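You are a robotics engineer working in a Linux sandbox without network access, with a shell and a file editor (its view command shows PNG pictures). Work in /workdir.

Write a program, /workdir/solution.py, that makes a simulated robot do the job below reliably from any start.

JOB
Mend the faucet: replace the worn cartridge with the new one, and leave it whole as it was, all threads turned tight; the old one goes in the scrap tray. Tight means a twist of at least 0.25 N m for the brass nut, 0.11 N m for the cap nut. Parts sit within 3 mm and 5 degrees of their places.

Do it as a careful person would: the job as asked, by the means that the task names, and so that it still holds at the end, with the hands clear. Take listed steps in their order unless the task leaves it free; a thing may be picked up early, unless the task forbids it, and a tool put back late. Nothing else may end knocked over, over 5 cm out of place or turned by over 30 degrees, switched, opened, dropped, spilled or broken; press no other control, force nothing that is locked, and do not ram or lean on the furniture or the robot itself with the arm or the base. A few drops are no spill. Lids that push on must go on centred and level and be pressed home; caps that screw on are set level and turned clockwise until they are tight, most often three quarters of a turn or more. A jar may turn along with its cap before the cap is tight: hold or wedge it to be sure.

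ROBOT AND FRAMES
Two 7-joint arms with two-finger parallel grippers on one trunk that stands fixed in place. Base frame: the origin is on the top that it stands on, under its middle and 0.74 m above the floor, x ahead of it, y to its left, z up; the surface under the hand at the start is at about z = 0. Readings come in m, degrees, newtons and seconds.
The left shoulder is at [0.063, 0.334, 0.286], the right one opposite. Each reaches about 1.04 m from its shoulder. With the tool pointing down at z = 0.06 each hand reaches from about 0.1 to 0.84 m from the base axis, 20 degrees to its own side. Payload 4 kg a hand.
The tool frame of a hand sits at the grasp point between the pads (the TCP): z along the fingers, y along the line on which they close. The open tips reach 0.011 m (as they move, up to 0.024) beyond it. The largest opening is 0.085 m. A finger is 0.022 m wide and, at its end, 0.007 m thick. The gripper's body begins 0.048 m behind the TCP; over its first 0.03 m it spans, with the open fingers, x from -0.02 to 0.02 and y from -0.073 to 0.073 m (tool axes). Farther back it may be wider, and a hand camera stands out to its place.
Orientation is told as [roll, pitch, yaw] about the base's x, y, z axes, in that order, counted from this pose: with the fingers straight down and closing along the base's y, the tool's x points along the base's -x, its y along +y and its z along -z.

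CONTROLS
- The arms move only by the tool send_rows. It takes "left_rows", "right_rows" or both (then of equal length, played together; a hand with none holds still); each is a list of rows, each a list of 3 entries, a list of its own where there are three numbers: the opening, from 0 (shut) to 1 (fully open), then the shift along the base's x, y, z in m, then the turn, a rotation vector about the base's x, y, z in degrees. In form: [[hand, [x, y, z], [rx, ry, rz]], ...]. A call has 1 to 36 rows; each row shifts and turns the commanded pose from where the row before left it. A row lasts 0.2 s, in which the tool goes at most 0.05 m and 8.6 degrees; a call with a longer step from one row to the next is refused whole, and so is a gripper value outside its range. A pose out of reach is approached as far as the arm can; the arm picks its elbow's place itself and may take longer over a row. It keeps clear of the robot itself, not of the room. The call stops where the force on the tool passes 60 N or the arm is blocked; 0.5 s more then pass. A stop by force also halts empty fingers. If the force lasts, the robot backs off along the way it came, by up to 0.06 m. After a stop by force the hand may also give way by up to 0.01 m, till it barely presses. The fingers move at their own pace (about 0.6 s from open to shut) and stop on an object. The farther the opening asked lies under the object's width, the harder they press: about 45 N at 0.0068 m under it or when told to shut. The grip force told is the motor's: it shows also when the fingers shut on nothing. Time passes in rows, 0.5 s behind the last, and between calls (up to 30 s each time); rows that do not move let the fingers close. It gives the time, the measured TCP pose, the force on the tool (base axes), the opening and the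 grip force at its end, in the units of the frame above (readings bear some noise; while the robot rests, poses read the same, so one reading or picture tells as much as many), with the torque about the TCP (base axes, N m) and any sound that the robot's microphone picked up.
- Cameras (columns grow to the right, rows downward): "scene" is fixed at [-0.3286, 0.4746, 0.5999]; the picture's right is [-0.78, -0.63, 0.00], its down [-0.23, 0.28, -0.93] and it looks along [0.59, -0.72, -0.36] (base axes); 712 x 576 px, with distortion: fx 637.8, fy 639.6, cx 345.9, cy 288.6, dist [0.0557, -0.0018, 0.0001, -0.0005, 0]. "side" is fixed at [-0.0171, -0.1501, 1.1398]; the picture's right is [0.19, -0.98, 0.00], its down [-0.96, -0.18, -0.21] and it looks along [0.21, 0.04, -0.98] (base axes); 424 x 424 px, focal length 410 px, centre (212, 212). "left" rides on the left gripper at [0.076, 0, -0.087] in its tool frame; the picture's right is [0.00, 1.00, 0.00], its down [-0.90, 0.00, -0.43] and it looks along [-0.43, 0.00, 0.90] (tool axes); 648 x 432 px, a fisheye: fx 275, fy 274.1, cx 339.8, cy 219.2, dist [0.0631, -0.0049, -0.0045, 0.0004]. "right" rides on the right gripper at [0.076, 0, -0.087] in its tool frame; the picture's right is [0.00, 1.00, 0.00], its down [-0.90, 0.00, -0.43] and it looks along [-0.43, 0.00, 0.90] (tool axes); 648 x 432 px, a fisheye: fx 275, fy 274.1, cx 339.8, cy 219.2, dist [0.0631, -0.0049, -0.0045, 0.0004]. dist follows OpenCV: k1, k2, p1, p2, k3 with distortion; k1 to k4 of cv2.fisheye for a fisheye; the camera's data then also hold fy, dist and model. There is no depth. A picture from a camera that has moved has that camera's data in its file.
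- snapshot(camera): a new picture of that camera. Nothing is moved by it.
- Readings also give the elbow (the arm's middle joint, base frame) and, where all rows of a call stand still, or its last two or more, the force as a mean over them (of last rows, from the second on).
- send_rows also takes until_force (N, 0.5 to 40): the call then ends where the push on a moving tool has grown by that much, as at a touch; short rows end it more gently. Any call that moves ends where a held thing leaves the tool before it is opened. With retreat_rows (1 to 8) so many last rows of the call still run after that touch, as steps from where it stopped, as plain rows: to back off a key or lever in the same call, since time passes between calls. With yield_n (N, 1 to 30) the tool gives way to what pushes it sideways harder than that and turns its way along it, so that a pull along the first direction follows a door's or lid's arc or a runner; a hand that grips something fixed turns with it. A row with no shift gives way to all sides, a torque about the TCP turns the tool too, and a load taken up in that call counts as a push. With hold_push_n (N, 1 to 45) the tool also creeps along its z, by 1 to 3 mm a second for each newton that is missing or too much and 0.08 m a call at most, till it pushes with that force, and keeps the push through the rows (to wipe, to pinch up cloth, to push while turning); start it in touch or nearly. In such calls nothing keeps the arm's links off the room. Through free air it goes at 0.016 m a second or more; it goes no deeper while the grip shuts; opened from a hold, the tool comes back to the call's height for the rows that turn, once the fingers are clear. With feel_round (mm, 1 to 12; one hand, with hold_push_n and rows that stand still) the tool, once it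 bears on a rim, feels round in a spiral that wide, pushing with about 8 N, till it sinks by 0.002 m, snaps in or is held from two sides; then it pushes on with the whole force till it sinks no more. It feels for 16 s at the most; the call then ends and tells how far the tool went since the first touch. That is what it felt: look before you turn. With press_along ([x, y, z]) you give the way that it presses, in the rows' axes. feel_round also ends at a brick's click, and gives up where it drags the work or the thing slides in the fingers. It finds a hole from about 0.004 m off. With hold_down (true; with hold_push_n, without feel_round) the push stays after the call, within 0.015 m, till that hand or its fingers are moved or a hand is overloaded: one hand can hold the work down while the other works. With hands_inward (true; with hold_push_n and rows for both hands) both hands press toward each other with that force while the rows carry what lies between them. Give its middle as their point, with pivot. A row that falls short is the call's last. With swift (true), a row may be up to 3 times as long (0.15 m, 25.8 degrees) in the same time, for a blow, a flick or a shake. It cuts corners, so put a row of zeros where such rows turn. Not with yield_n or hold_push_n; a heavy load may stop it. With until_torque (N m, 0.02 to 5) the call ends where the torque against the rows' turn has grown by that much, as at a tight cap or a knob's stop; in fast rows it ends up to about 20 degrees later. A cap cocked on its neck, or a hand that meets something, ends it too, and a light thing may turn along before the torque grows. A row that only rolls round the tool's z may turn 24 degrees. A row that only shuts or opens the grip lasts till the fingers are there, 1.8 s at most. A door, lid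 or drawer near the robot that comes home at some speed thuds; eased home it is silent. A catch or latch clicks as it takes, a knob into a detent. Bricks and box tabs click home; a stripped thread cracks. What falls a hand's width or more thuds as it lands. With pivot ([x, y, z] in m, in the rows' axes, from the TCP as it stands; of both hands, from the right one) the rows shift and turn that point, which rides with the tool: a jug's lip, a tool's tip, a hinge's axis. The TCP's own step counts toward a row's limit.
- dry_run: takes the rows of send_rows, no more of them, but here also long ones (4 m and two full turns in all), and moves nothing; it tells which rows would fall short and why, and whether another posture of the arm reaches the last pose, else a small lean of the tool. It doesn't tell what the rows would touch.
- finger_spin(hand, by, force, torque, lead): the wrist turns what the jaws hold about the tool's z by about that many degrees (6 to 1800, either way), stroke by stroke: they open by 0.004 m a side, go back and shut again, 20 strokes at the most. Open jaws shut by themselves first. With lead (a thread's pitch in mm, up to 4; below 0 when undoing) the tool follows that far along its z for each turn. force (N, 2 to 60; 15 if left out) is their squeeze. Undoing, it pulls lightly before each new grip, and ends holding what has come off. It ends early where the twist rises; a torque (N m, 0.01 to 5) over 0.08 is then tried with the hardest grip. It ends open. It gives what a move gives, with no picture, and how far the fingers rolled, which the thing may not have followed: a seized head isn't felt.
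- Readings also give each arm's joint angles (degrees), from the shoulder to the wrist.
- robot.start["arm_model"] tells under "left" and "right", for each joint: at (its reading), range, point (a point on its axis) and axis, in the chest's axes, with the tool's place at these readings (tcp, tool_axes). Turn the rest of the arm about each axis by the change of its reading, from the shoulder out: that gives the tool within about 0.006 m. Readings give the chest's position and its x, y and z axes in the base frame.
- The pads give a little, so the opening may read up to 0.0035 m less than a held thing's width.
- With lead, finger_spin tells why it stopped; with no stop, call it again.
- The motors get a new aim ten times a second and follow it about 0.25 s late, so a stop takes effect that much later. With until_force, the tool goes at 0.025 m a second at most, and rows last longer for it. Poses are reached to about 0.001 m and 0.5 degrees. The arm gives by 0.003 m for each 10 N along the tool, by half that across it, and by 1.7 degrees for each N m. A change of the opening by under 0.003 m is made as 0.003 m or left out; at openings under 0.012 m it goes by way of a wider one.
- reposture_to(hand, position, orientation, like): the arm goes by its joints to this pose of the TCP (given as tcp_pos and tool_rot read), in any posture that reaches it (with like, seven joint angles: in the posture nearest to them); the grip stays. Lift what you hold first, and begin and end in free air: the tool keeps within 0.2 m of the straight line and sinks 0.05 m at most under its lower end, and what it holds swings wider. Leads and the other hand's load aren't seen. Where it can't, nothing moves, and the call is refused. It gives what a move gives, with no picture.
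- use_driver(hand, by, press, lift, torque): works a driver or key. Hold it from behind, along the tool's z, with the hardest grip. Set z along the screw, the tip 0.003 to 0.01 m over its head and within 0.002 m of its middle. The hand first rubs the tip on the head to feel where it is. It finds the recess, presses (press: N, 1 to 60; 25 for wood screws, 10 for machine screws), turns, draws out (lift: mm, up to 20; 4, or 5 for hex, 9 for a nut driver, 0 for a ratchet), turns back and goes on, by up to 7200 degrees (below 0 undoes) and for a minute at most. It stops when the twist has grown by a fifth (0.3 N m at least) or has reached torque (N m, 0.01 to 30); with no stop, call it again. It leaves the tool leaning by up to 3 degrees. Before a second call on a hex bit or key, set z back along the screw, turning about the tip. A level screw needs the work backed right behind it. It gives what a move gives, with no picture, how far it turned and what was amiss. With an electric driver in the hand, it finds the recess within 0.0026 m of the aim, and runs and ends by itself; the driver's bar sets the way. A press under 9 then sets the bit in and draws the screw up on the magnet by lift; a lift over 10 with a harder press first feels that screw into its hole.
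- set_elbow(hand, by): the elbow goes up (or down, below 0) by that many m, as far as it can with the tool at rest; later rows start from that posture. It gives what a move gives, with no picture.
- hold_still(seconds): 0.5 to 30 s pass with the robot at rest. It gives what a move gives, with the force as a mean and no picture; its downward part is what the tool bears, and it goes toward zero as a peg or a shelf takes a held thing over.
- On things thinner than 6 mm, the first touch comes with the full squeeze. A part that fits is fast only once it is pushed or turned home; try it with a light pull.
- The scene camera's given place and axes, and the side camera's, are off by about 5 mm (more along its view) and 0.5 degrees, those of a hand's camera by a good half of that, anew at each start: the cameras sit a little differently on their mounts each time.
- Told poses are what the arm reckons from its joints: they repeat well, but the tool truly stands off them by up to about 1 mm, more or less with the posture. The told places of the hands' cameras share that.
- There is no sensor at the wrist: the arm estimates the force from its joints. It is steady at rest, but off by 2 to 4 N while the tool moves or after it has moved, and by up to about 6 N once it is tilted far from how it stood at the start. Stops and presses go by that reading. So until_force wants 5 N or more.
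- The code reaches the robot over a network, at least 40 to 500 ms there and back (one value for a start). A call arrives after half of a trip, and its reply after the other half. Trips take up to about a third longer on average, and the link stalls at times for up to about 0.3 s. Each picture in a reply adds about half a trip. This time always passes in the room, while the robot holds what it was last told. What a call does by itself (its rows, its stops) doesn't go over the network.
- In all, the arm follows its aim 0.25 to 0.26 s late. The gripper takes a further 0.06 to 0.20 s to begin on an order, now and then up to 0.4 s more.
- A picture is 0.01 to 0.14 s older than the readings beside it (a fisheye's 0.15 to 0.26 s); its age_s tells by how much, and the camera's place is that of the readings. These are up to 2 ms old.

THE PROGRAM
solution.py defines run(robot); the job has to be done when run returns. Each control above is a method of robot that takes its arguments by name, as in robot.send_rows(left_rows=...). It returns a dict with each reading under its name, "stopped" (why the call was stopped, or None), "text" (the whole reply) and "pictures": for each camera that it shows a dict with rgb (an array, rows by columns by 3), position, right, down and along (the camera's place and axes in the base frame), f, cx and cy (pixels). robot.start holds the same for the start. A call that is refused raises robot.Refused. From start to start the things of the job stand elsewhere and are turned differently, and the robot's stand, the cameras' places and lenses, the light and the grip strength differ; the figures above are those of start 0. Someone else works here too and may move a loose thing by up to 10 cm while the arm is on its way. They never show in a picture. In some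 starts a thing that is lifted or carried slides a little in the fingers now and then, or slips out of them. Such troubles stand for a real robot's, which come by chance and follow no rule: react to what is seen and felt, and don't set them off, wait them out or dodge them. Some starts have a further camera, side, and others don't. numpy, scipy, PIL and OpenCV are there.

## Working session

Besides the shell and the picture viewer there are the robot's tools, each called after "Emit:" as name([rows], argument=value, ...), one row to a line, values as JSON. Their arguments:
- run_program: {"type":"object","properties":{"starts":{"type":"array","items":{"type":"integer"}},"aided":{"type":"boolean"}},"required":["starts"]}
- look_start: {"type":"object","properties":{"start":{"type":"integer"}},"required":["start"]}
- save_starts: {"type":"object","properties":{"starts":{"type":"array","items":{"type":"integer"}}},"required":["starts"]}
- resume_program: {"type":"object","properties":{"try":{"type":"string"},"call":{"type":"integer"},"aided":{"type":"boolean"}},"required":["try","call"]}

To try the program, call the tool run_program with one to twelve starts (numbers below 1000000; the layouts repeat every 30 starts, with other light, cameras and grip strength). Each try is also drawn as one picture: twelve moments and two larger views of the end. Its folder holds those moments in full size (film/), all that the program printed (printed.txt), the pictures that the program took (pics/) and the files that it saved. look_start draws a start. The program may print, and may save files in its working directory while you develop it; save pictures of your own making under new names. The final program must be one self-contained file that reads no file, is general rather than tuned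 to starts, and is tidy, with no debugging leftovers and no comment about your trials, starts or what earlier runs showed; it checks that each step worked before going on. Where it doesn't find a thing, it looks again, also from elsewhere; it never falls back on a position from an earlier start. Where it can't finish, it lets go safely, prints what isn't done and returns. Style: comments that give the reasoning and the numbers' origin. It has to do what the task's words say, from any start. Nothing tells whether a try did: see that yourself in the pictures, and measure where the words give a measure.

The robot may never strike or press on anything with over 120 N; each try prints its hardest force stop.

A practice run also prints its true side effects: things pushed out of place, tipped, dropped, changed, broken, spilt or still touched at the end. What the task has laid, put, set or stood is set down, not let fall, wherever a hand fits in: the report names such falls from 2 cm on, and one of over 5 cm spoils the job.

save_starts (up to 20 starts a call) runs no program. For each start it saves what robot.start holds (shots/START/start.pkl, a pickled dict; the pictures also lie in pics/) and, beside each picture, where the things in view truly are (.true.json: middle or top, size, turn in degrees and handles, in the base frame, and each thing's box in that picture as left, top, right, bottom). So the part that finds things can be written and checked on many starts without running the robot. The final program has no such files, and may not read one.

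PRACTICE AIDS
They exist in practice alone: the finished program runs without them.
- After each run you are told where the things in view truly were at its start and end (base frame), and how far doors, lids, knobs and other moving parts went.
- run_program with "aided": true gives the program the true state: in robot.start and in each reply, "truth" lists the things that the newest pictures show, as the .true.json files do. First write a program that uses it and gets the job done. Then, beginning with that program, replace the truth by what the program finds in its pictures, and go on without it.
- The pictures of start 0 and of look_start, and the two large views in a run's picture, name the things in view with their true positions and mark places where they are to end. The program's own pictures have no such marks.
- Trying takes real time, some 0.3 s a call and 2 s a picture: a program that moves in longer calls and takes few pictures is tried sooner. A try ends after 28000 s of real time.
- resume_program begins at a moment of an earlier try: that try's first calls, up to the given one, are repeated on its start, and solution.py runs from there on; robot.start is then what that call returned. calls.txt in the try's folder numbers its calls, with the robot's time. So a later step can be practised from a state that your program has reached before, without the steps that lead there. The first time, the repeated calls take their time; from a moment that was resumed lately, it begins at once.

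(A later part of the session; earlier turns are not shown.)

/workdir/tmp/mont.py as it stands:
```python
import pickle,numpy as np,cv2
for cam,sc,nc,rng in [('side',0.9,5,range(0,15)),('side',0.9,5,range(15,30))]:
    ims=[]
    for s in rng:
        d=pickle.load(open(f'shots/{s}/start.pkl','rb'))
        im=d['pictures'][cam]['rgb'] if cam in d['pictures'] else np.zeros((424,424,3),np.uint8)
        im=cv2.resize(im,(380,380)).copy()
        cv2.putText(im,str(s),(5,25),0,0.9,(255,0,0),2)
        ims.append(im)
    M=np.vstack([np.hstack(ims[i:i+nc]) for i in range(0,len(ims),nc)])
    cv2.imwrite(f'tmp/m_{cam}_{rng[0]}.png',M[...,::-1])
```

```bash
cd /workdir; cat dev/e7.py; cat dev/mont.py; cat dev/pr.sh; cut -c1-260 runs/009_start2/printed.txt | tail -60
```

```text
def tips(w): return 0.011+0.0131/0.0139*(np.sqrt(0.05715**2-(w/2-0.005)**2)-0.0431)
_orig=Arm.rows
def _rows(s,rows,tag='',**k):
    r=_orig(s,rows,tag,**k)
    for ln in r['text'].split('\n'):
        if 'heard' in ln or 'short' in ln: print('     |',ln)
    return r
Arm.rows=_rows
def rr(op,deg,dz=0,step=24):
    n=int(np.ceil(abs(deg)/step)); return [[op,[0,0,dz/n],[0,0,deg/n]]]*n
def roll(a,deg,dz=0,tag='roll',step=24,**k): a.rows(rr(a.op,deg,dz,step),tag,**k)
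def still(op,n=1): return [[op,[0,0,0],[0,0,0]]]*n
def undo(a,w,pitch,n):
    o=(w+0.010)/0.085; g=(w-0.008)/0.085
    roll(a,-150)
    for i in range(n):
        rows=(still(o)+rr(o,-300) if i else [])+still(g)+rr(g,300,pitch*300/360)
        a.rows(rows,'stroke')
    a.op=g
def drop(a,xy,z,w,R):
    a.go([a.p[0],a.p[1],0.25],None,step=0.02); a.go([*xy,0.25],R); a.go([*xy,z+0.008],R); a.go([*xy,z-0.005],R,step=0.003,until_force=6); a.grip(w+0.016); a.go([*xy,0.25],R)
def press(a,n,fmax=50):
    for k in range(n):
        a.rows([[a.op,[0,0,-0.0015],[0,0,0]]],'press')
        if a.last['right_wrist_force'][2]>fmax or 'snap' in a.last['text']: break
def pull(a,n):
    z0=a.p[2]
    for k in range(n):
        a.rows([[a.op,[0,0,0.001],[0,0,0]]],'pull')
        if a.p[2]>z0+0.002: break
def run(robot):
    print('wall',time.ctime())
    a=Arm(robot,'right'); l=Arm(robot,'left'); c=np.array([0.325,-0.1]); R=rpy(0,0,-90)
    nx=truth(robot.start,'new cartridge')['centre'][0]
    l.go([0.35,0.30,0.44],rpy(0,0,0)); a.last=l.last
    a.rep([0.325,-0.1,0.30],[0,0,-90],like=[41,10,0,90,0,80,49])
    a.go([*c,0.2145],R,op=0.04/0.085); a.go([*c,0.2145],R)
    if nx<0.25:
        a.grip(0.0); roll(a,60,0.0002); a.snap('c0')
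        a.spin(by=180,torque=0.15,lead=1.0); a.snap('c1')
        a.spin(by=90,torque=0.25,lead=1.0); a.snap('c2')
        a.grip(0.0); roll(a,40); a.snap('c3')
        for k in range(45):
            roll(a,-3,tag='step')
            if k%9==8: a.snap('c4')
        a.grip(0.04)
    else:
        undo(a,0.027,0.001,4); a.rows([[a.op,[0,0,0.003],[0,0,0]]],'pull'); a.snap('capoff'); a.go([*c,0.25],None); roll(a,-150)
        drop(a,(0.25,0.05),0.025,0.027,R)
        z=0.166+tips(0.04)
        a.go([*c,0.25],R,op=0.056/0.085); a.go([*c,z],R); a.go([*c,z],R); a.grip(0.0); pull(a,12); a.go([*c,z+0.008],R); a.go([*c,z-0.005],R,step=0.003,until_force=5); a.snap('l0'); press(a,12); a.snap('l1')
        a.go([*c,z],R); pull(a,12); a.go([*c,0.25],R,step=0.01)
        drop(a,(0.17,-0.05),z-0.163,0.04,R)
        z=0.133+tips(0.055)
        a.go([*c,0.25],R,op=0.07/0.085); a.go([*c,z],R); a.go([*c,z],R); a.grip(0.0); pull(a,14); a.go([*c,z+0.008],R); a.go([*c,z-0.005],R,step=0.003,until_force=5); a.snap('d0')
        a.grip(0.07); a.go([*c,0.19],R); a.grip(0.028); a.go([*c,0.18],R,step=0.003,until_force=5); press(a,14); a.snap('d1')
        a.go([*c,0.195],R); a.grip(0.07); a.go([*c,z],R); a.grip(0); pull(a,14); a.go([*c,0.25],R,step=0.01)
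        drop(a,(0.2,-0.15),z-0.129,0.055,R)
        z=0.132+tips(0.048)
        a.go([*c,0.25],R,op=0.064/0.085); a.go([*c,z],R); a.go([*c,z],R); a.grip(0.0); a.snap('n0'); roll(a,40,0.0002)
        a.spin(by=180,torque=0.35,lead=1.5); a.snap('n1')
        a.grip(0.0); roll(a,20); a.snap('n2')
        for k in range(27):
            roll(a,-3,tag='step')
            if k%9==8: a.snap('n3')
        a.grip(0.064)
    print('wall',time.ctime())
import sys,cv2,numpy as np
# usage: mont.py out ncols scale files...   (file may be name:x0,y0,x1,y1 ; suffix r rotates by 180)
out,nc,sc=sys.argv[1],int(sys.argv[2]),float(sys.argv[3])
ims=[]
for f in sys.argv[4:]:
    rot=False
    if f.endswith(':r'): rot=True; f=f[:-2]
    crop=None
    if ':' in f: f,c=f.split(':'); crop=list(map(int,c.split(',')))
    im=cv2.imread(f)
    if crop: im=im[crop[1]:crop[3],crop[0]:crop[2]]
    if rot: im=im[::-1,::-1]
    im=cv2.resize(im,None,fx=sc,fy=sc,interpolation=cv2.INTER_CUBIC if sc>1 else cv2.INTER_AREA).copy()
    cv2.putText(im,f.split('/')[-1],(5,20),0,0.6,(0,0,255),2)
    ims.append(im)
h=max(i.shape[0] for i in ims); w=max(i.shape[1] for i in ims)
ims=[cv2.copyMakeBorder(i,0,h-i.shape[0],0,w-i.shape[1],0) for i in ims]
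while len(ims)%nc: ims.append(np.zeros_like(ims[0]))
cv2.imwrite(out,np.vstack([np.hstack(ims[i:i+nc]) for i in range(0,len(ims),nc)]))
grep -v 'allow a turn' runs/$1*/printed.txt | sed 's/stopped in row.*changed by as much.*/STOP/' | awk '!(/^     T/ && seen[$0]++)'
     T faucet lever [0.17, -0.01, 0.01] [0.115, 0.04, 0.026] -89.0 11 [-0.014, 0.033]
     T cap nut [0.143, -0.082, 0.014] [0.027, 0.027, 0.015] -134.0 90 [-0.003, 0.03]
     T worn cartridge [0.325, -0.1, 0.148] [0.035, 0.035, 0.1] -90.0 0 [0.098, 0.198]
grip t 166.0 p [0.325, -0.0988, 0.153] r [-0.1, 0.2, -81.0] F [-1.6, -0.2, 1.8] T [0.07, -0.42, -0.09] op 0.0477 g 31.0 j7 111.2 
     | right joints allow a turn about the tool's z of: [310.0, -110.0]
roll t 166.8 p [0.3248, -0.0987, 0.153] r [-0.1, -0.1, -60.8] F [-0.7, 1.0, 0.6] T [-0.16, 0.04, -0.02] op 0.0477 g 30.7 j7 120.9 
     T new cartridge [0.457, -0.095, 0.05] [0.035, 0.035, 0.1] 6.0 0 [0.0, 0.1]
     T brass nut [0.325, -0.1, 0.139] [0.048, 0.048, 0.018] -58.0 0 [0.13, 0.148]
     T trim dome [0.201, -0.148, 0.016] [0.055, 0.055, 0.032] -89.0 0 [0.0, 0.032]
     T faucet lever [0.17, -0.01, 0.01] [0.115, 0.04, 0.026] -89.0 11 [-0.014, 0.033]
     T cap nut [0.143, -0.082, 0.014] [0.027, 0.027, 0.015] -134.0 90 [-0.003, 0.03]
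     T worn cartridge [0.325, -0.1, 0.148] [0.035, 0.035, 0.1] -90.0 0 [0.098, 0.198]
step t 167.8 p [0.3248, -0.0987, 0.153] r [-0.2, 0.0, -63.9] F [-1.0, 0.6, 4.2] T [-0.32, 0.11, -0.03] op 0.0477 g 31.1 j7 118.6 
step t 168.5 p [0.3249, -0.0987, 0.153] r [-0.2, 0.0, -66.8] F [2.5, 2.2, -0.1] T [-0.54, 0.6, -0.1] op 0.0477 g 31.2 j7 116.3 
step t 169.3 p [0.3249, -0.0987, 0.153] r [-0.2, 0.0, -69.7] F [-0.6, 2.3, 1.1] T [-0.3, -0.14, -0.01] op 0.0477 g 30.7 j7 113.9 
step t 170.1 p [0.3249, -0.0987, 0.1529] r [-0.2, 0.0, -73.0] F [0.0, 1.4, 2.6] T [-0.38, 0.48, 0.01] op 0.0477 g 30.7 j7 111.4 
step t 170.9 p [0.325, -0.0987, 0.1529] r [-0.2, 0.1, -75.9] F [1.1, 1.4, 0.2] T [-0.26, -0.2, 0.06] op 0.0477 g 30.1 j7 109.1 
step t 171.7 p [0.325, -0.0987, 0.1528] r [-0.2, 0.1, -78.9] F [1.5, 2.0, 1.1] T [-0.38, 0.1, 0.12] op 0.0477 g 31.0 j7 106.7 
step t 172.5 p [0.325, -0.0987, 0.1528] r [-0.2, 0.1, -81.4] F [-0.5, 0.8, 2.9] T [-0.36, 0.08, 0.28] op 0.0477 g 31.2 j7 104.7 
step t 173.3 p [0.325, -0.0985, 0.1527] r [-0.1, 0.1, -84.1] F [0.3, 1.1, 1.3] T [-0.32, 0.05, 0.33] op 0.0471 g 30.7 j7 102.5 
step t 174.0 p [0.3251, -0.0991, 0.1528] r [0.0, 0.2, -87.5] F [2.4, 1.4, 0.1] T [-0.39, 0.36, 0.26] op 0.0471 g 29.6 j7 99.8 
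     T new cartridge [0.457, -0.095, 0.05] [0.035, 0.035, 0.1] 6.0 0 [0.0, 0.1]
     T brass nut [0.325, -0.1, 0.139] [0.048, 0.048, 0.018] -80.0 0 [0.13, 0.148]
     T trim dome [0.201, -0.148, 0.016] [0.055, 0.055, 0.032] -89.0 0 [0.0, 0.032]
     T faucet lever [0.17, -0.01, 0.01] [0.115, 0.04, 0.026] -89.0 11 [-0.014, 0.033]
     T cap nut [0.143, -0.082, 0.014] [0.027, 0.027, 0.015] -134.0 90 [-0.003, 0.03]
     T worn cartridge [0.325, -0.1, 0.148] [0.035, 0.035, 0.1] -90.0 0 [0.098, 0.198]
step t 175.0 p [0.3251, -0.0988, 0.1528] r [0.0, 0.2, -90.7] F [0.8, 1.4, 1.2] T [-0.48, 0.2, 0.17] op 0.0467 g 28.8 j7 97.2 
step t 175.8 p [0.3254, -0.0995, 0.153] r [0.0, 0.2, -93.8] F [0.8, -1.1, 1.1] T [-0.36, -0.08, 0.14] op 0.046 g 26.6 j7 94.8 
step t 176.5 p [0.3254, -0.0993, 0.153] r [0.0, 0.1, -96.0] F [-0.4, 1.1, 2.7] T [-0.46, -0.12, 0.42] op 0.046 g 27.1 j7 92.9 
step t 177.3 p [0.3254, -0.0993, 0.1529] r [0.0, 0.2, -99.0] F [1.7, 0.5, 1.7] T [-0.39, -0.26, 0.47] op 0.046 g 26.9 j7 90.5 
step t 178.1 p [0.3254, -0.0991, 0.1529] r [0.0, 0.2, -101.5] F [1.0, 0.7, 1.7] T [-0.3, 0.35, 0.62] op 0.046 g 27.3 j7 88.4 
step t 178.9 p [0.3255, -0.099, 0.1528] r [0.0, 0.2, -104.5] F [-0.1, 0.2, 1.4] T [-0.39, -0.22, 0.89] op 0.046 g 27.0 j7 86.0 
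step t 179.7 p [0.3253, -0.0989, 0.1526] r [0.0, 0.2, -107.5] F [0.5, 1.2, 0.5] T [-0.35, -0.02, 0.57] op 0.0467 g 28.5 j7 83.5 
step t 180.4 p [0.3253, -0.099, 0.1527] r [0.0, 0.1, -110.6] F [2.2, -0.1, 0.3] T [-0.09, 0.2, 0.63] op 0.0471 g 29.6 j7 80.9 
step t 181.2 p [0.3254, -0.0991, 0.1527] r [0.0, 0.3, -113.8] F [1.8, 1.2, 0.0] T [-0.01, 0.03, 0.45] op 0.0471 g 30.2 j7 78.4 
     T new cartridge [0.457, -0.095, 0.05] [0.035, 0.035, 0.1] 6.0 0 [0.0, 0.1]
     T brass nut [0.325, -0.1, 0.139] [0.048, 0.048, 0.018] -89.0 0 [0.13, 0.148]
     T trim dome [0.201, -0.148, 0.016] [0.055, 0.055, 0.032] -89.0 0 [0.0, 0.032]
     T faucet lever [0.17, -0.01, 0.01] [0.115, 0.04, 0.026] -89.0 11 [-0.014, 0.033]
     T cap nut [0.143, -0.082, 0.014] [0.027, 0.027, 0.015] -134.0 90 [-0.003, 0.03]
     T worn cartridge [0.325, -0.1, 0.148] [0.035, 0.035, 0.1] -90.0 0 [0.098, 0.198]
step t 182.2 p [0.3252, -0.0994, 0.1526] r [0.0, 0.2, -116.8] F [-0.8, -0.5, 0.0] T [-0.28, -0.34, 0.42] op 0.0477 g 30.9 j7 75.9 
step t 182.9 p [0.3253, -0.0993, 0.1526] r [0.0, 0.2, -120.0] F [0.4, -0.2, 0.4] T [-0.28, -0.07, 0.37] op 0.0477 g 31.3 j7 73.2 
step t 184.5 p [0.3254, -0.0992, 0.1527] r [0.0, 0.2, -123.6] F [3.1, 0.3, 1.0] T [-0.26, 0.48, -0.08] op 0.0471 g 30.6 j7 70.2 
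step t 185.3 p [0.3255, -0.0991, 0.1529] r [-0.1, 0.2, -126.2] F [1.0, 1.3, 0.9] T [-0.48, 0.15, 0.18] op 0.0471 g 30.5 j7 68.0 
step t 186.1 p [0.3256, -0.0991, 0.1531] r [-0.1, 0.2, -129.7] F [1.1, 1.4, 1.6] T [-0.46, 0.04, 0.0] op 0.0467 g 29.2 j7 65.1 
step t 186.8 p [0.3254, -0.0994, 0.1533] r [-0.1, 0.2, -132.8] F [0.2, 1.4, 1.0] T [-0.61, -0.26, 0.03] op 0.0464 g 27.2 j7 62.5 
step t 187.6 p [0.3257, -0.0991, 0.1534] r [-0.2, 0.2, -134.7] F [2.9, 0.5, 0.8] T [-0.11, 0.42, 0.57] op 0.046 g 27.0 j7 60.8 
step t 189.2 p [0.3253, -0.0996, 0.1534] r [0.0, 0.3, -137.9] F [0.9, 0.5, 1.3] T [-0.39, 0.04, 0.75] op 0.0464 g 28.2 j7 58.2 
step t 189.9 p [0.3257, -0.0992, 0.1533] r [0.0, 0.4, -140.7] F [3.0, 0.3, 0.6] T [-0.23, 0.37, 0.58] op 0.0467 g 29.2 j7 55.8 
     T new cartridge [0.457, -0.095, 0.05] [0.035, 0.035, 0.1] 6.0 0 [0.0, 0.1]
     T brass nut [0.325, -0.1, 0.139] [0.048, 0.048, 0.018] -90.0 0 [0.13, 0.148]
     T trim dome [0.201, -0.148, 0.016] [0.055, 0.055, 0.032] -89.0 0 [0.0, 0.032]
     T faucet lever [0.17, -0.01, 0.01] [0.115, 0.04, 0.026] -89.0 11 [-0.014, 0.033]
     T cap nut [0.143, -0.082, 0.014] [0.027, 0.027, 0.015] -134.0 90 [-0.003, 0.03]
     T worn cartridge [0.325, -0.1, 0.148] [0.035, 0.035, 0.1] -90.0 0 [0.098, 0.198]
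grip t 191.1 p [0.3255, -0.0994, 0.1534] r [-0.1, 0.4, -142.0] F [1.6, 1.4, 0.3] T [-0.33, 0.28, -0.18] op 0.064 g 0.0 j7 54.8 
     | right joints allow a turn about the tool's z of: [250.0, -170.0]
wall Mon Dec 28 17:45:08 2026
```

```bash
cd /workdir; ls runs/003_start7 runs/004_start7 runs/006_start7 runs/007_start7 runs/008_start7| tr '\n' ' '; python3 dev/mont.py tmp/a.png 2 1.0 shots/0/pics/000_right.png shots/0/pics/000_left.png shots/10/pics/000_right.png shots/10/pics/000_left.png shots/1/pics/000_right.png shots/1/pics/000_left.png; grep -n "spin" -A4 runs/009_start2/printed.txt | cut -c1-330
```

```text
runs/003_start7: c1.pkl c1.png c2.pkl c2.png calls.txt f1.pkl f1.png f2.pkl f2.png f3.pkl f3.png f4.pkl f4.png film film.png leaf1.pkl leaf1.png leaf2.pkl leaf2.png leaf3.pkl leaf3.png leaf4.pkl leaf4.png pics printed.txt solution.py  runs/004_start7: a1.pkl a1.png a2.pkl a2.png a3.pkl a3.png calls.txt film film.png pics printed.txt solution.py  runs/006_start7: calls.txt cap_0.pkl cap_0.png cap_1.pkl cap_1.png cap_2.pkl cap_2.png cap_held.pkl cap_held.png cap_parked.pkl cap_parked.png dome0.pkl dome0.png dome1.pkl dome1.png dome_held.pkl dome_held.png dome_parked.pkl dome_parked.png film film.png lever0.pkl lever0.png lever1.pkl lever1.png lever_held.pkl lever_held.png lever_parked.pkl lever_parked.png nut0.pkl nut0.png nut1.pkl nut1.png pics printed.txt solution.py  runs/007_start7: bore0.pkl bore0.png bore1.pkl bore1.png bore2.pkl bore2.png calls.txt film film.png new0.pkl new0.png new1.pkl new1.png new2.pkl new2.png new3.pkl new3.png nut_0.pkl nut_0.png nut_1.pkl nut_1.png nut_2.pkl nut_2.png nut_3.pkl nut_3.png nut_4.pkl nut_4.png nut_held.pkl nut_held.png nut_parked.pkl nut_parked.png old0.pkl old0.png old1.pkl old1.png old_held.pkl old_held.png old_parked.pkl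 old_parked.png pics printed.txt solution.py  runs/008_start7: calls.txt cap_0.pkl cap_0.png cap_1.pkl cap_1.png cap_2.pkl cap_2.png cap_on.pkl cap_on.png cap_over.pkl cap_over.png cap_t.pkl cap_t.png dome_on.pkl dome_on.png dome_pressed.pkl dome_pressed.png end.pkl end.png film film.png lever_on.pkl lever_on.png lever_over.pkl lever_over.png nut_0.pkl nut_0.png nut_1.pkl nut_1.png nut_2.pkl nut_2.png nut_3.pkl nut_3.png nut_done.pkl nut_done.png nut_on.pkl nut_on.png nut_over.pkl nut_over.png nut_t.pkl nut_t.png pics printed.txt solution.py 150:spin t 164.2 p [0.325, -0.0988, 0.153] r [-0.1, 0.2, -81.0] F [0.0, 0.0, 1.5] T [-0.01, 0.04, 0.02] op 0.0709 g 0.1 j7 111.3 the twist at the wrist rose to the torque asked for
151-     | fingers rolled: 22.0
152-     | strokes: 2
153-     | stopped: the twist at the wrist rose to the torque asked for
154-     T new cartridge [0.457, -0.095, 0.05] [0.035, 0.035, 0.1] 6.0 0 [0.0, 0.1]
```

View /workdir/tmp/a.png

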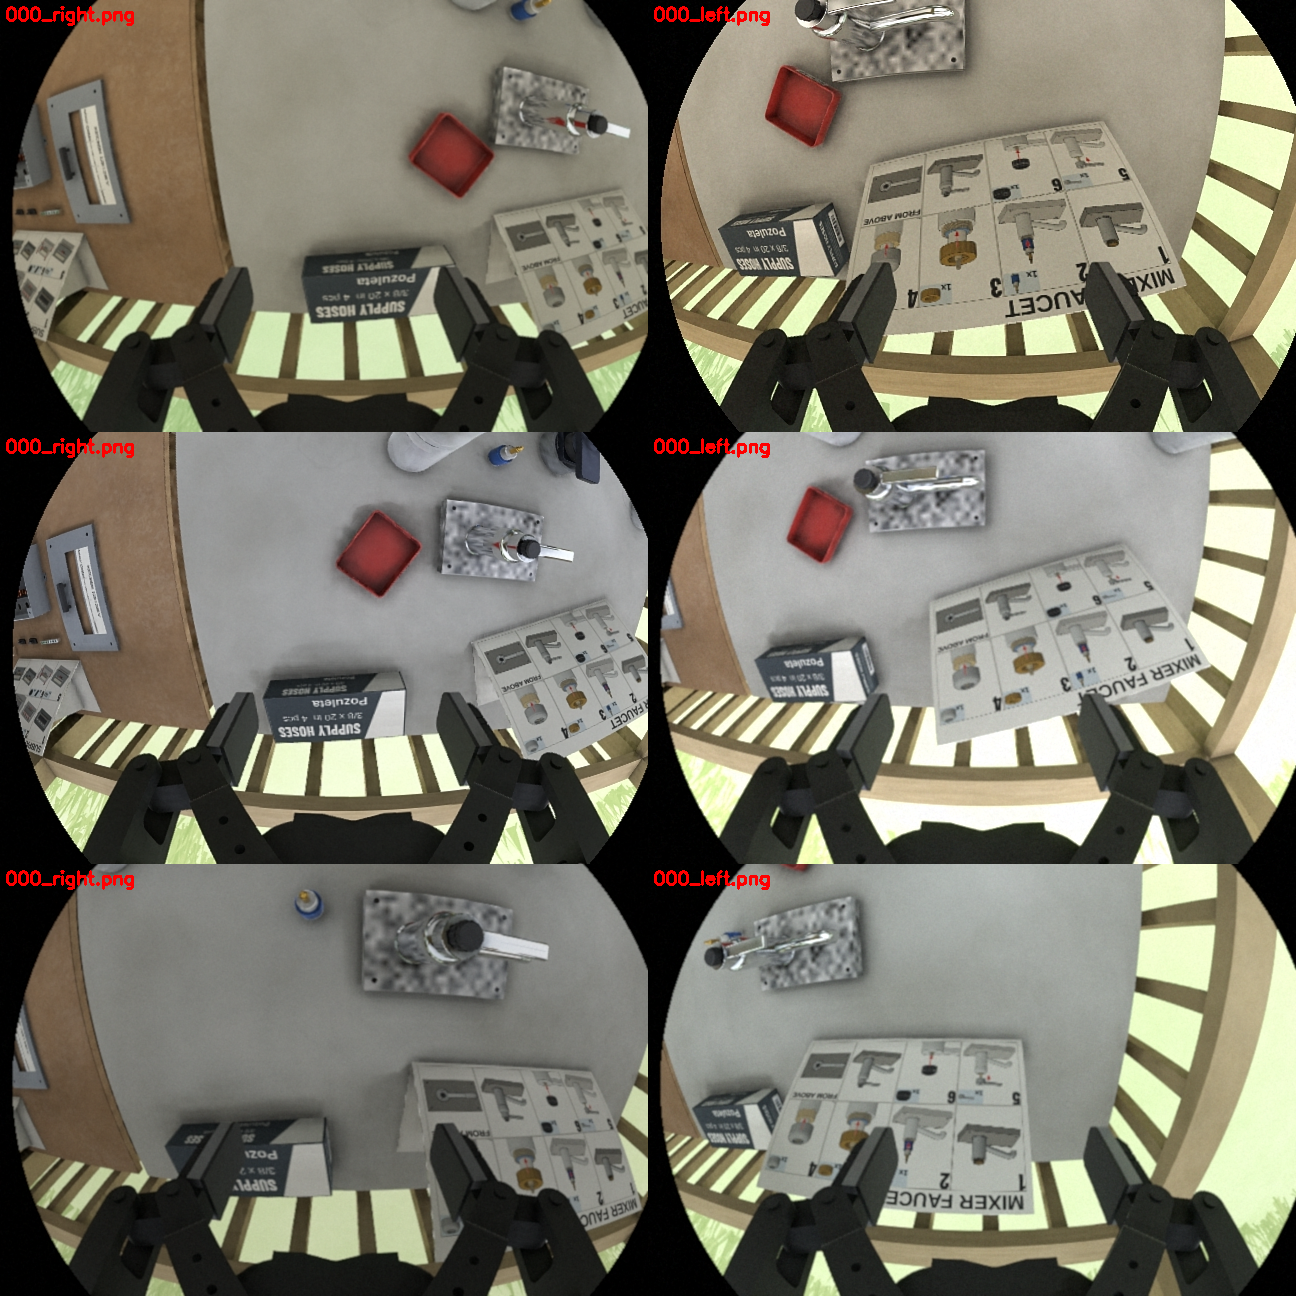

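```bash
cd /workdir; R=runs; python3 dev/mont.py tmp/a.png 3 0.8 $R/003_start7/f1.png $R/003_start7/f2.png $R/003_start7/c1.png $R/004_start7/a1.png $R/006_start7/cap_held.png $R/006_start7/cap_parked.png $R/006_start7/lever0.png $R/006_start7/lever_held.png $R/006_start7/lever_parked.png $R/006_start7/dome0.png $R/006_start7/dome_held.png $R/006_start7/dome_parked.png; python3 dev/mont.py tmp/b.png 3 0.8 $R/006_start7/nut0.png $R/007_start7/nut_held.png $R/007_start7/nut_parked.png $R/007_start7/old0.png $R/007_start7/old_held.png $R/007_start7/old_parked.png $R/007_start7/bore0.png $R/007_start7/new0.png $R/007_start7/new1.png $R/007_start7/new2.png $R/008_start7/lever_over.png $R/008_start7/cap_over.png
```

```text
(no output)
```

View /workdir/tmp/a.png

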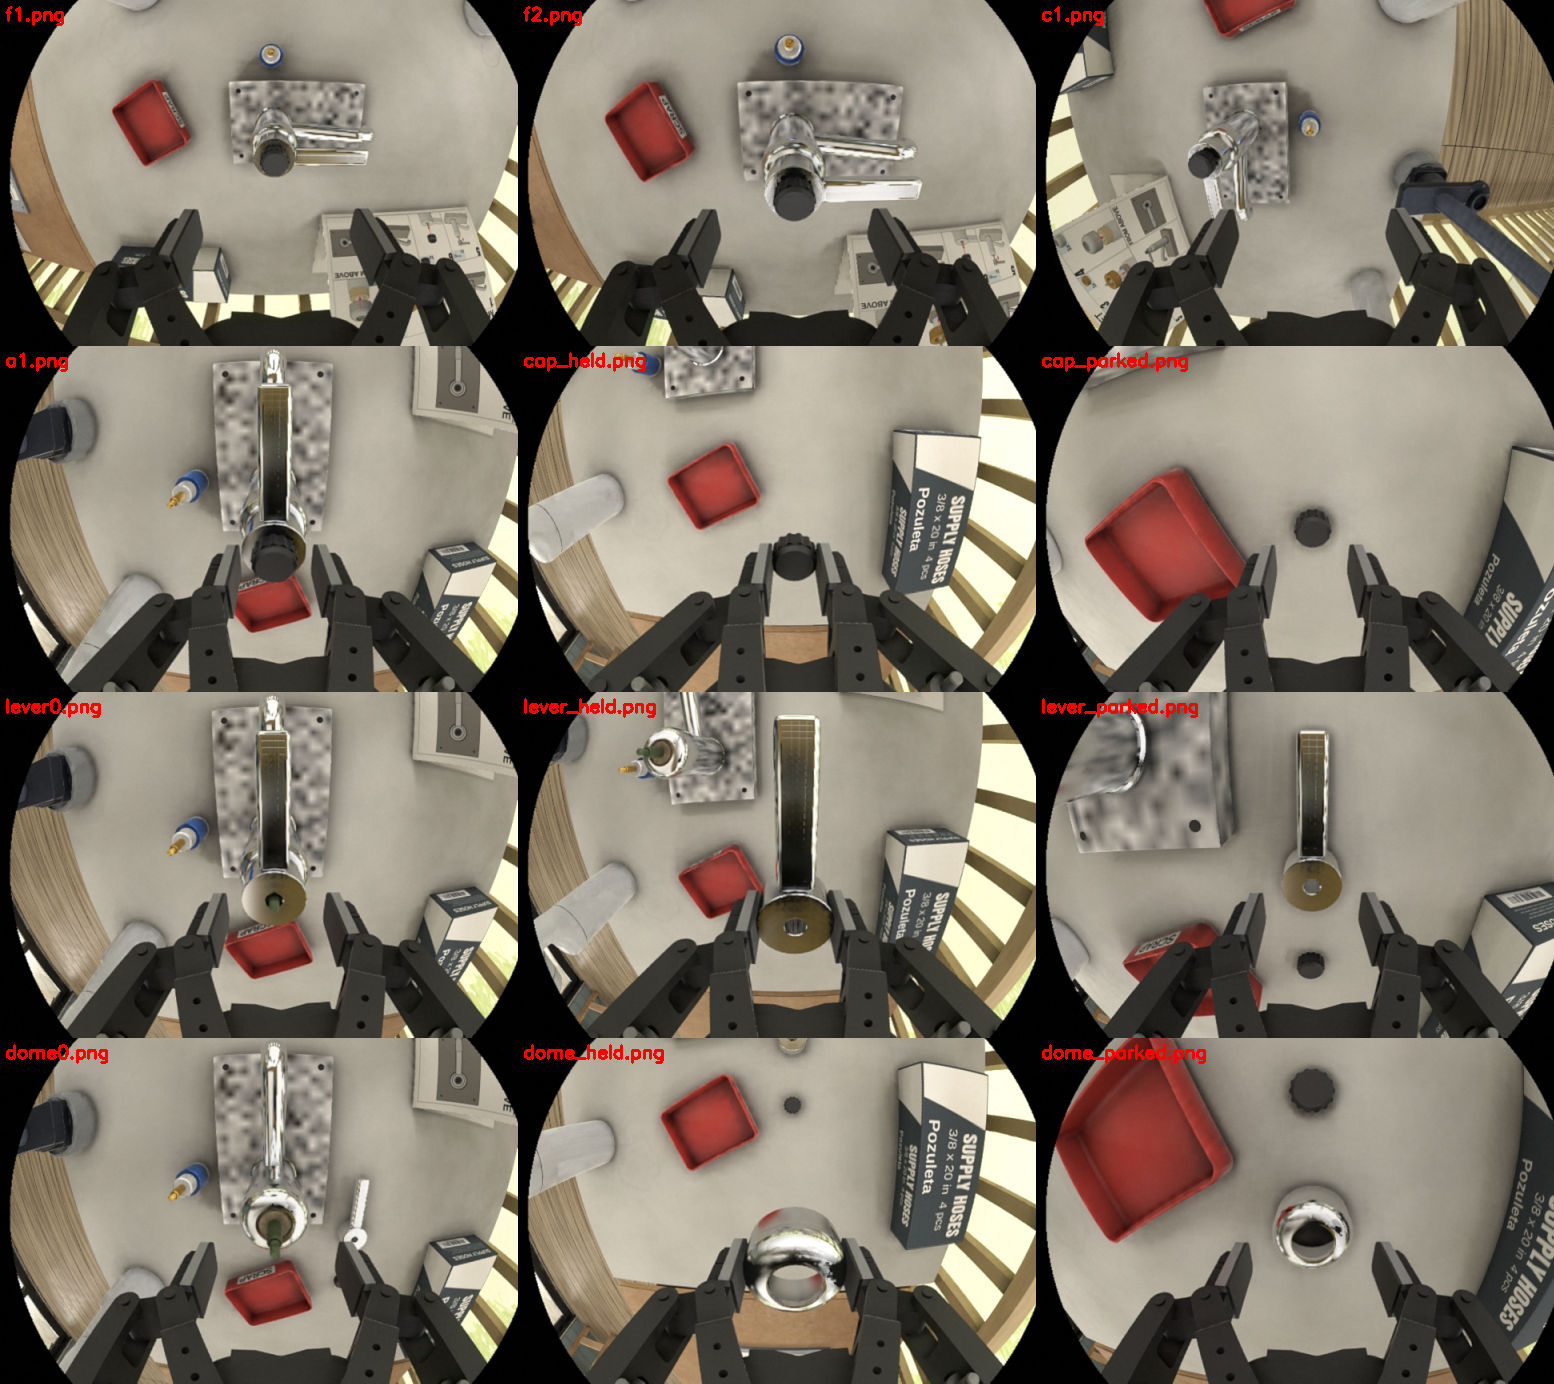

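View /workdir/tmp/b.png

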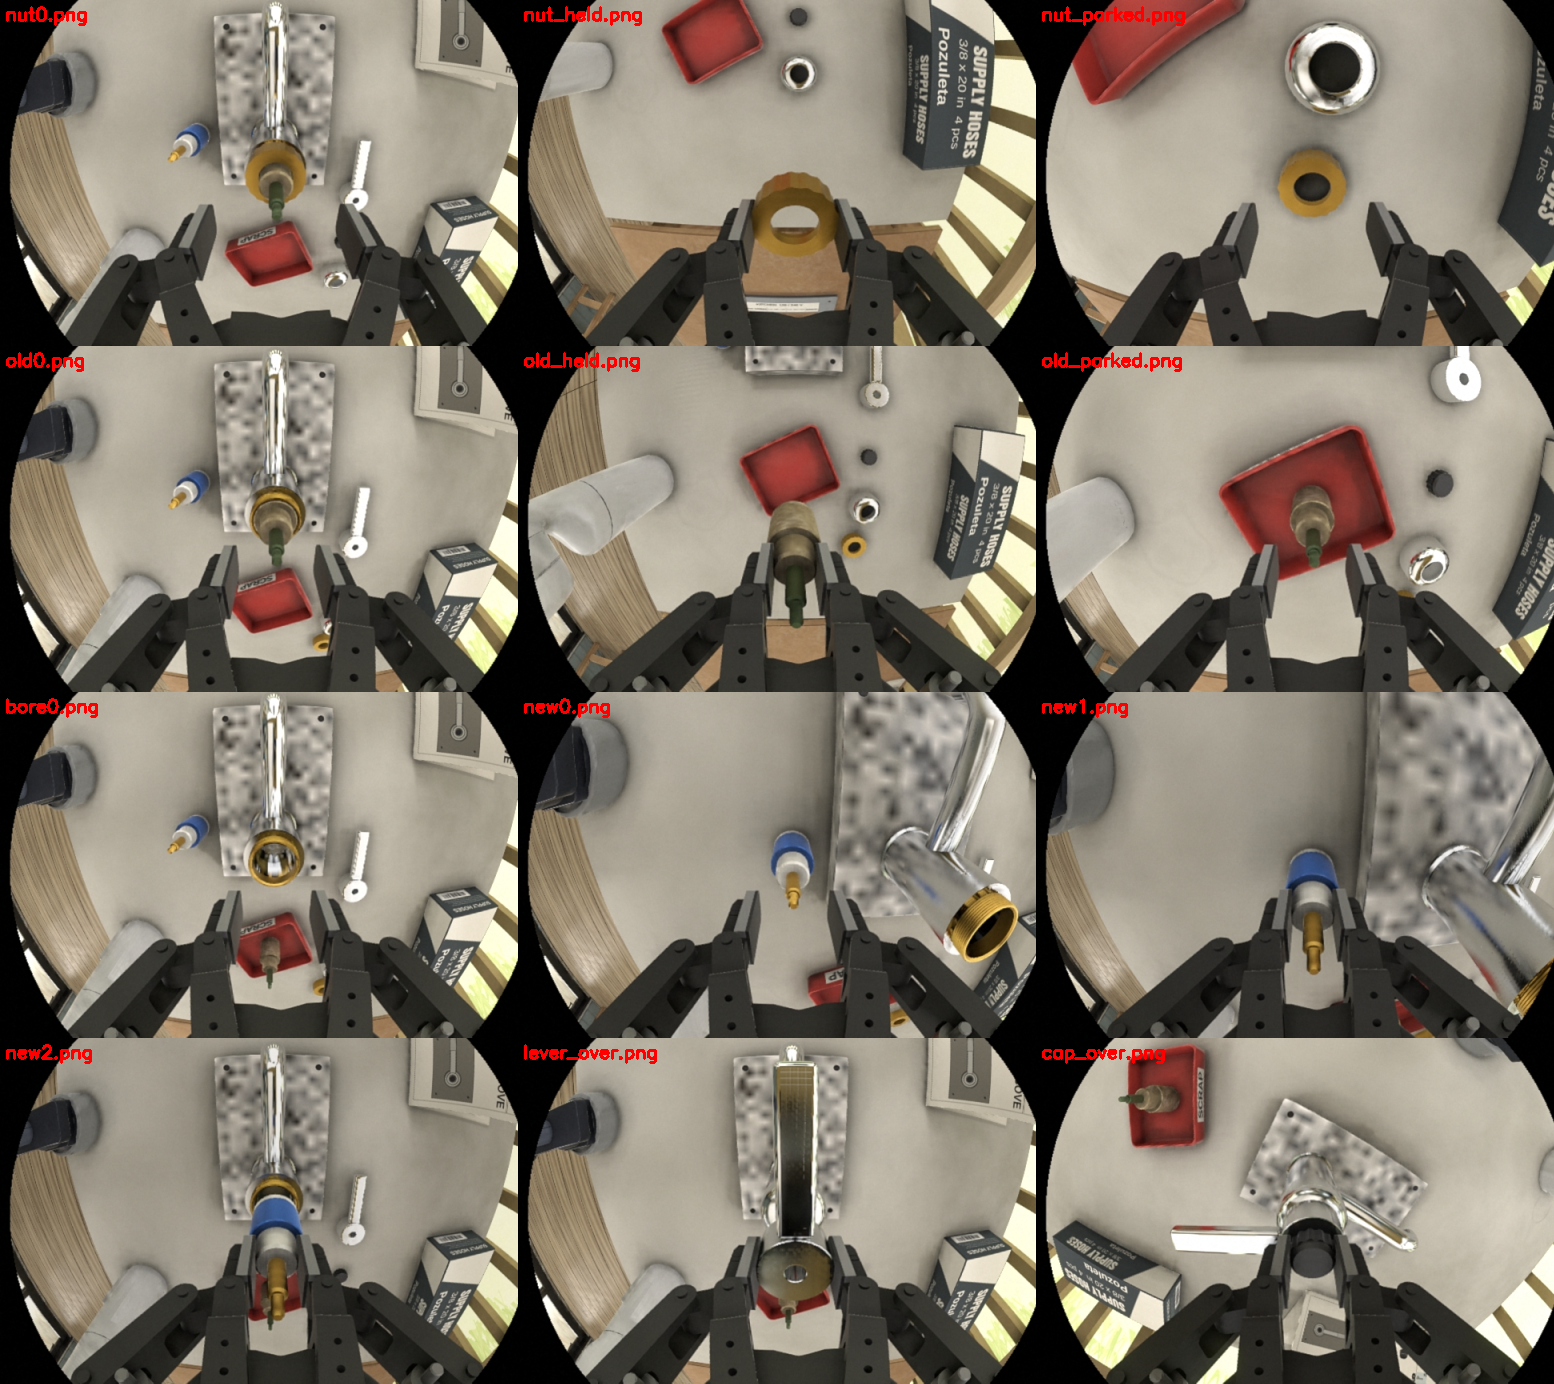

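```bash
cd /workdir; python3 - <<'E'
import pickle,numpy as np,json,glob
s=pickle.load(open('shots/0/start.pkl','rb'))
am=s['arm_model']
for h in am:
    print(h, type(am[h]))
    for k,v in am[h].items():
        if k=='joints':
            for j in v: print('  ',j)
        else: print('  ',k,v)
for i in range(30):
    s=pickle.load(open(f'shots/{i}/start.pkl','rb'))
    T={}
    for f in glob.glob(f'shots/{i}/pics/*.true.json'):
        d=json.load(open(f)); d=d['things'] if isinstance(d,dict) else d
        for t in d: T[t['name']]=t
    out=[]
    for n in ('cap nut','new cartridge','scrap tray'):
        if n in T:
            c=np.array(T[n].get('centre') or T[n].get('middle'))[:2]
            out.append('%s R%.2f L%.2f'%(n[:3],np.hypot(*(c-[.06,-.33])),np.hypot(*(c-[.06,.33]))))
    print(i,' | '.join(out),np.round(s['right_joint angles']).astype(int).tolist(),np.round(s['left_joint angles']).astype(int).tolist())
E
```

```text
left <class 'dict'>
   at [38.69, 31.08, -3.81, 49.57, 1.99, 99.38, 138.3]
   range [[-175.0, 175.0], [-126.0, 126.0], [-175.0, 175.0], [2.0, 145.0], [-175.0, 175.0], [-117.0, 117.0], [-175.0, 175.0]]
   point [[0.06, 0.33, -0.1283], [0.0634, 0.3342, 0.0], [0.1521, 0.2713, 0.1802], [0.2326, 0.1987, 0.3606], [0.3821, 0.0573, 0.3949], [0.4601, -0.0122, 0.4122], [0.46, -0.0124, 0.2448]]
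   axis [[0.0, 0.0, -1.0], [0.6251, 0.7806, 0.0], [0.4029, -0.3227, 0.8565], [0.6681, 0.7433, -0.0343], [0.7374, -0.6554, 0.1634], [0.6643, 0.7475, 0.0], [0.0003, -0.0002, -1.0]]
   slides [False, False, False, False, False, False, False]
   tcp [0.46, -0.0124, 0.1027]
   tool_axes [[-1.0, -0.0012, -0.0003], [-0.0012, 1.0, -0.0002], [0.0003, -0.0002, -1.0]]
right <class 'dict'>
   at [-22.83, 7.37, 16.71, 80.83, -2.16, 92.16, -140.66]
   range [[-175.0, 175.0], [-126.0, 126.0], [-175.0, 175.0], [2.0, 145.0], [-175.0, 175.0], [-117.0, 117.0], [-175.0, 175.0]]
   point [[0.06, -0.33, -0.1283], [0.0579, -0.335, 0.0], [0.0803, -0.3513, 0.2087], [0.1092, -0.3568, 0.4171], [0.2744, -0.4839, 0.4245], [0.3564, -0.5509, 0.4284], [0.3564, -0.5506, 0.2609]]
   axis [[0.0, 0.0, 1.0], [0.388, 0.9217, 0.0], [-0.1182, 0.0498, -0.9917], [0.6345, 0.7721, -0.0369], [-0.7729, 0.6334, -0.0367], [0.6338, 0.7735, 0.0008], [0.0003, -0.0012, 1.0]]
   slides [False, False, False, False, False, False, False]
   tcp [0.3564, -0.5504, 0.1189]
   tool_axes [[-1.0, -0.0001, 0.0003], [-0.0001, 1.0, 0.0012], [-0.0003, 0.0012, -1.0]]
0 cap R0.25 L0.57 | new R0.11 L0.56 | scr R0.32 L0.75 [-23, 7, 17, 81, -2, 92, -141] [39, 31, -4, 50, 2, 99, 138]
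1 cap R0.53 L0.28 | new R0.37 L0.36 [51, 25, 1, 69, -1, 86, 130] [-5, 11, 31, 77, -6, 93, -144]
2 cap R0.35 L0.51 | new R0.46 L0.58 | scr R0.30 L0.73 [85, -16, 45, 95, 11, 96, 140] [43, 18, -1, 56, 0, 105, 136]
3 cap R0.24 L0.51 | new R0.12 L0.71 | scr R0.34 L0.72 [2, 13, 40, 80, -8, 90, -143] [43, 33, 3, 43, -2, 104, 139]
4 cap R0.17 L0.54 | new R0.17 L0.71 | scr R0.29 L0.80 [28, 14, 65, 84, -13, 90, -144] [42, 32, 3, 47, -2, 101, 140]
5 cap R0.51 L0.35 | new R0.40 L0.40 | scr R0.32 L0.55 [38, 12, -2, 79, 0, 90, 140] [94, -11, 73, 97, 11, 86, 158]
6 cap R0.28 L0.46 | new R0.13 L0.57 [0, 6, 34, 84, -3, 91, -146] [47, 26, -5, 45, 2, 108, 129]
7 cap R0.35 L0.51 | new R0.28 L0.46 | scr R0.26 L0.70 [102, -34, 54, 98, 28, 102, 133] [31, 26, -10, 63, 4, 91, 141]
8 cap R0.23 L0.62 | new R0.36 L0.65 | scr R0.32 L0.91 [-2, 6, 31, 82, -3, 93, -147] [55, 27, 6, 54, -3, 99, 130]
9 cap R0.23 L0.62 | new R0.20 L0.72 | scr R0.32 L0.89 [-7, -1, 7, 84, 0, 96, -165] [44, 36, 3, 35, -2, 109, 138]
10 cap R0.21 L0.56 | new R0.17 L0.49 | scr R0.21 L0.75 [-54, -6, -21, 85, -2, 100, -148] [50, 28, 0, 40, 0, 112, 130]
11 cap R0.42 L0.42 | new R0.48 L0.49 [29, 1, -1, 79, 0, 100, 150] [31, 4, -2, 78, 0, 98, 147]
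12 cap R0.51 L0.35 | new R0.43 L0.29 | scr R0.25 L0.56 [17, 9, -23, 87, 4, 84, 140] [4, 1, -8, 89, 0, 90, 169]
13 cap R0.44 L0.35 | new R0.29 L0.44 [31, 6, -4, 74, 0, 100, 146] [2, 12, -25, 84, 5, 85, 153]
14 cap R0.21 L0.56 | new R0.33 L0.62 | scr R0.35 L0.81 [-10, 5, 25, 86, -2, 90, -145] [43, 36, -3, 44, 2, 100, 135]
15 cap R0.53 L0.28 | new R0.38 L0.29 | scr R0.33 L0.55 [46, 19, 1, 64, 0, 96, 135] [90, -18, 46, 87, 13, 105, 137]
16 cap R0.33 L0.41 | new R0.20 L0.50 | scr R0.26 L0.61 [102, -33, 57, 101, 28, 98, 134] [39, 30, -2, 51, 1, 99, 139]
17 cap R0.35 L0.51 | new R0.22 L0.68 | scr R0.44 L0.78 [29, 16, 66, 80, -14, 94, -144] [56, 28, 14, 41, -7, 112, 134]
18 cap R0.35 L0.44 | new R0.44 L0.54 | scr R0.17 L0.67 [114, -32, 63, 94, 29, 101, 131] [39, 16, -5, 62, 2, 102, 137]
19 cap R0.51 L0.35 | new R0.38 L0.32 | scr R0.46 L0.62 [35, 9, -3, 78, 0, 92, 142] [-27, 9, -50, 88, 7, 86, 157]
20 cap R0.51 L0.35 | new R0.41 L0.30 | scr R0.41 L0.59 [25, 12, -17, 85, 3, 84, 138] [27, -2, 0, 96, 0, 86, 153]
21 cap R0.44 L0.35 | new R0.30 L0.40 | scr R0.41 L0.55 [37, 10, 0, 74, 0, 96, 142] [-4, 5, -20, 92, 2, 83, 164]
22 cap R0.44 L0.35 | new R0.22 L0.44 | scr R0.46 L0.52 [7, 6, -29, 84, 3, 91, 144] [26, 1, -4, 84, 0, 96, 150]
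23 cap R0.35 L0.44 | new R0.26 L0.54 | scr R0.27 L0.69 [110, -27, 66, 92, 25, 99, 138] [45, 22, -2, 50, 1, 108, 134]
24 cap R0.31 L0.48 | new R0.27 L0.41 [-8, -1, 10, 79, 0, 102, -163] [42, 35, 0, 36, 0, 109, 138]
25 cap R0.51 L0.35 | new R0.25 L0.48 | scr R0.48 L0.58 [33, 8, -3, 74, 0, 98, 144] [37, 0, 8, 78, 0, 102, 151]
26 cap R0.25 L0.57 | new R0.21 L0.81 [67, -19, 30, 90, 10, 107, 144] [39, 34, -8, 41, 5, 105, 136]
27 cap R0.28 L0.46 | new R0.14 L0.61 [41, 12, 76, 80, -12, 97, -147] [33, 32, -18, 53, 9, 96, 133]
28 cap R0.51 L0.35 | new R0.49 L0.24 | scr R0.31 L0.44 [45, 18, 1, 80, 0, 82, 136] [85, -19, 41, 89, 13, 106, 138]
29 cap R0.51 L0.35 | new R0.47 L0.49 | scr R0.25 L0.49 [37, 10, 0, 80, 0, 90, 142] [27, -1, -2, 88, 0, 93, 151]
```

```bash
cd /workdir; python3 dev/mont.py tmp/a.png 5 0.5 $(for i in $(seq 0 29); do echo shots/$i/pics/000_right.png; done)
```

```text
(no output)
```

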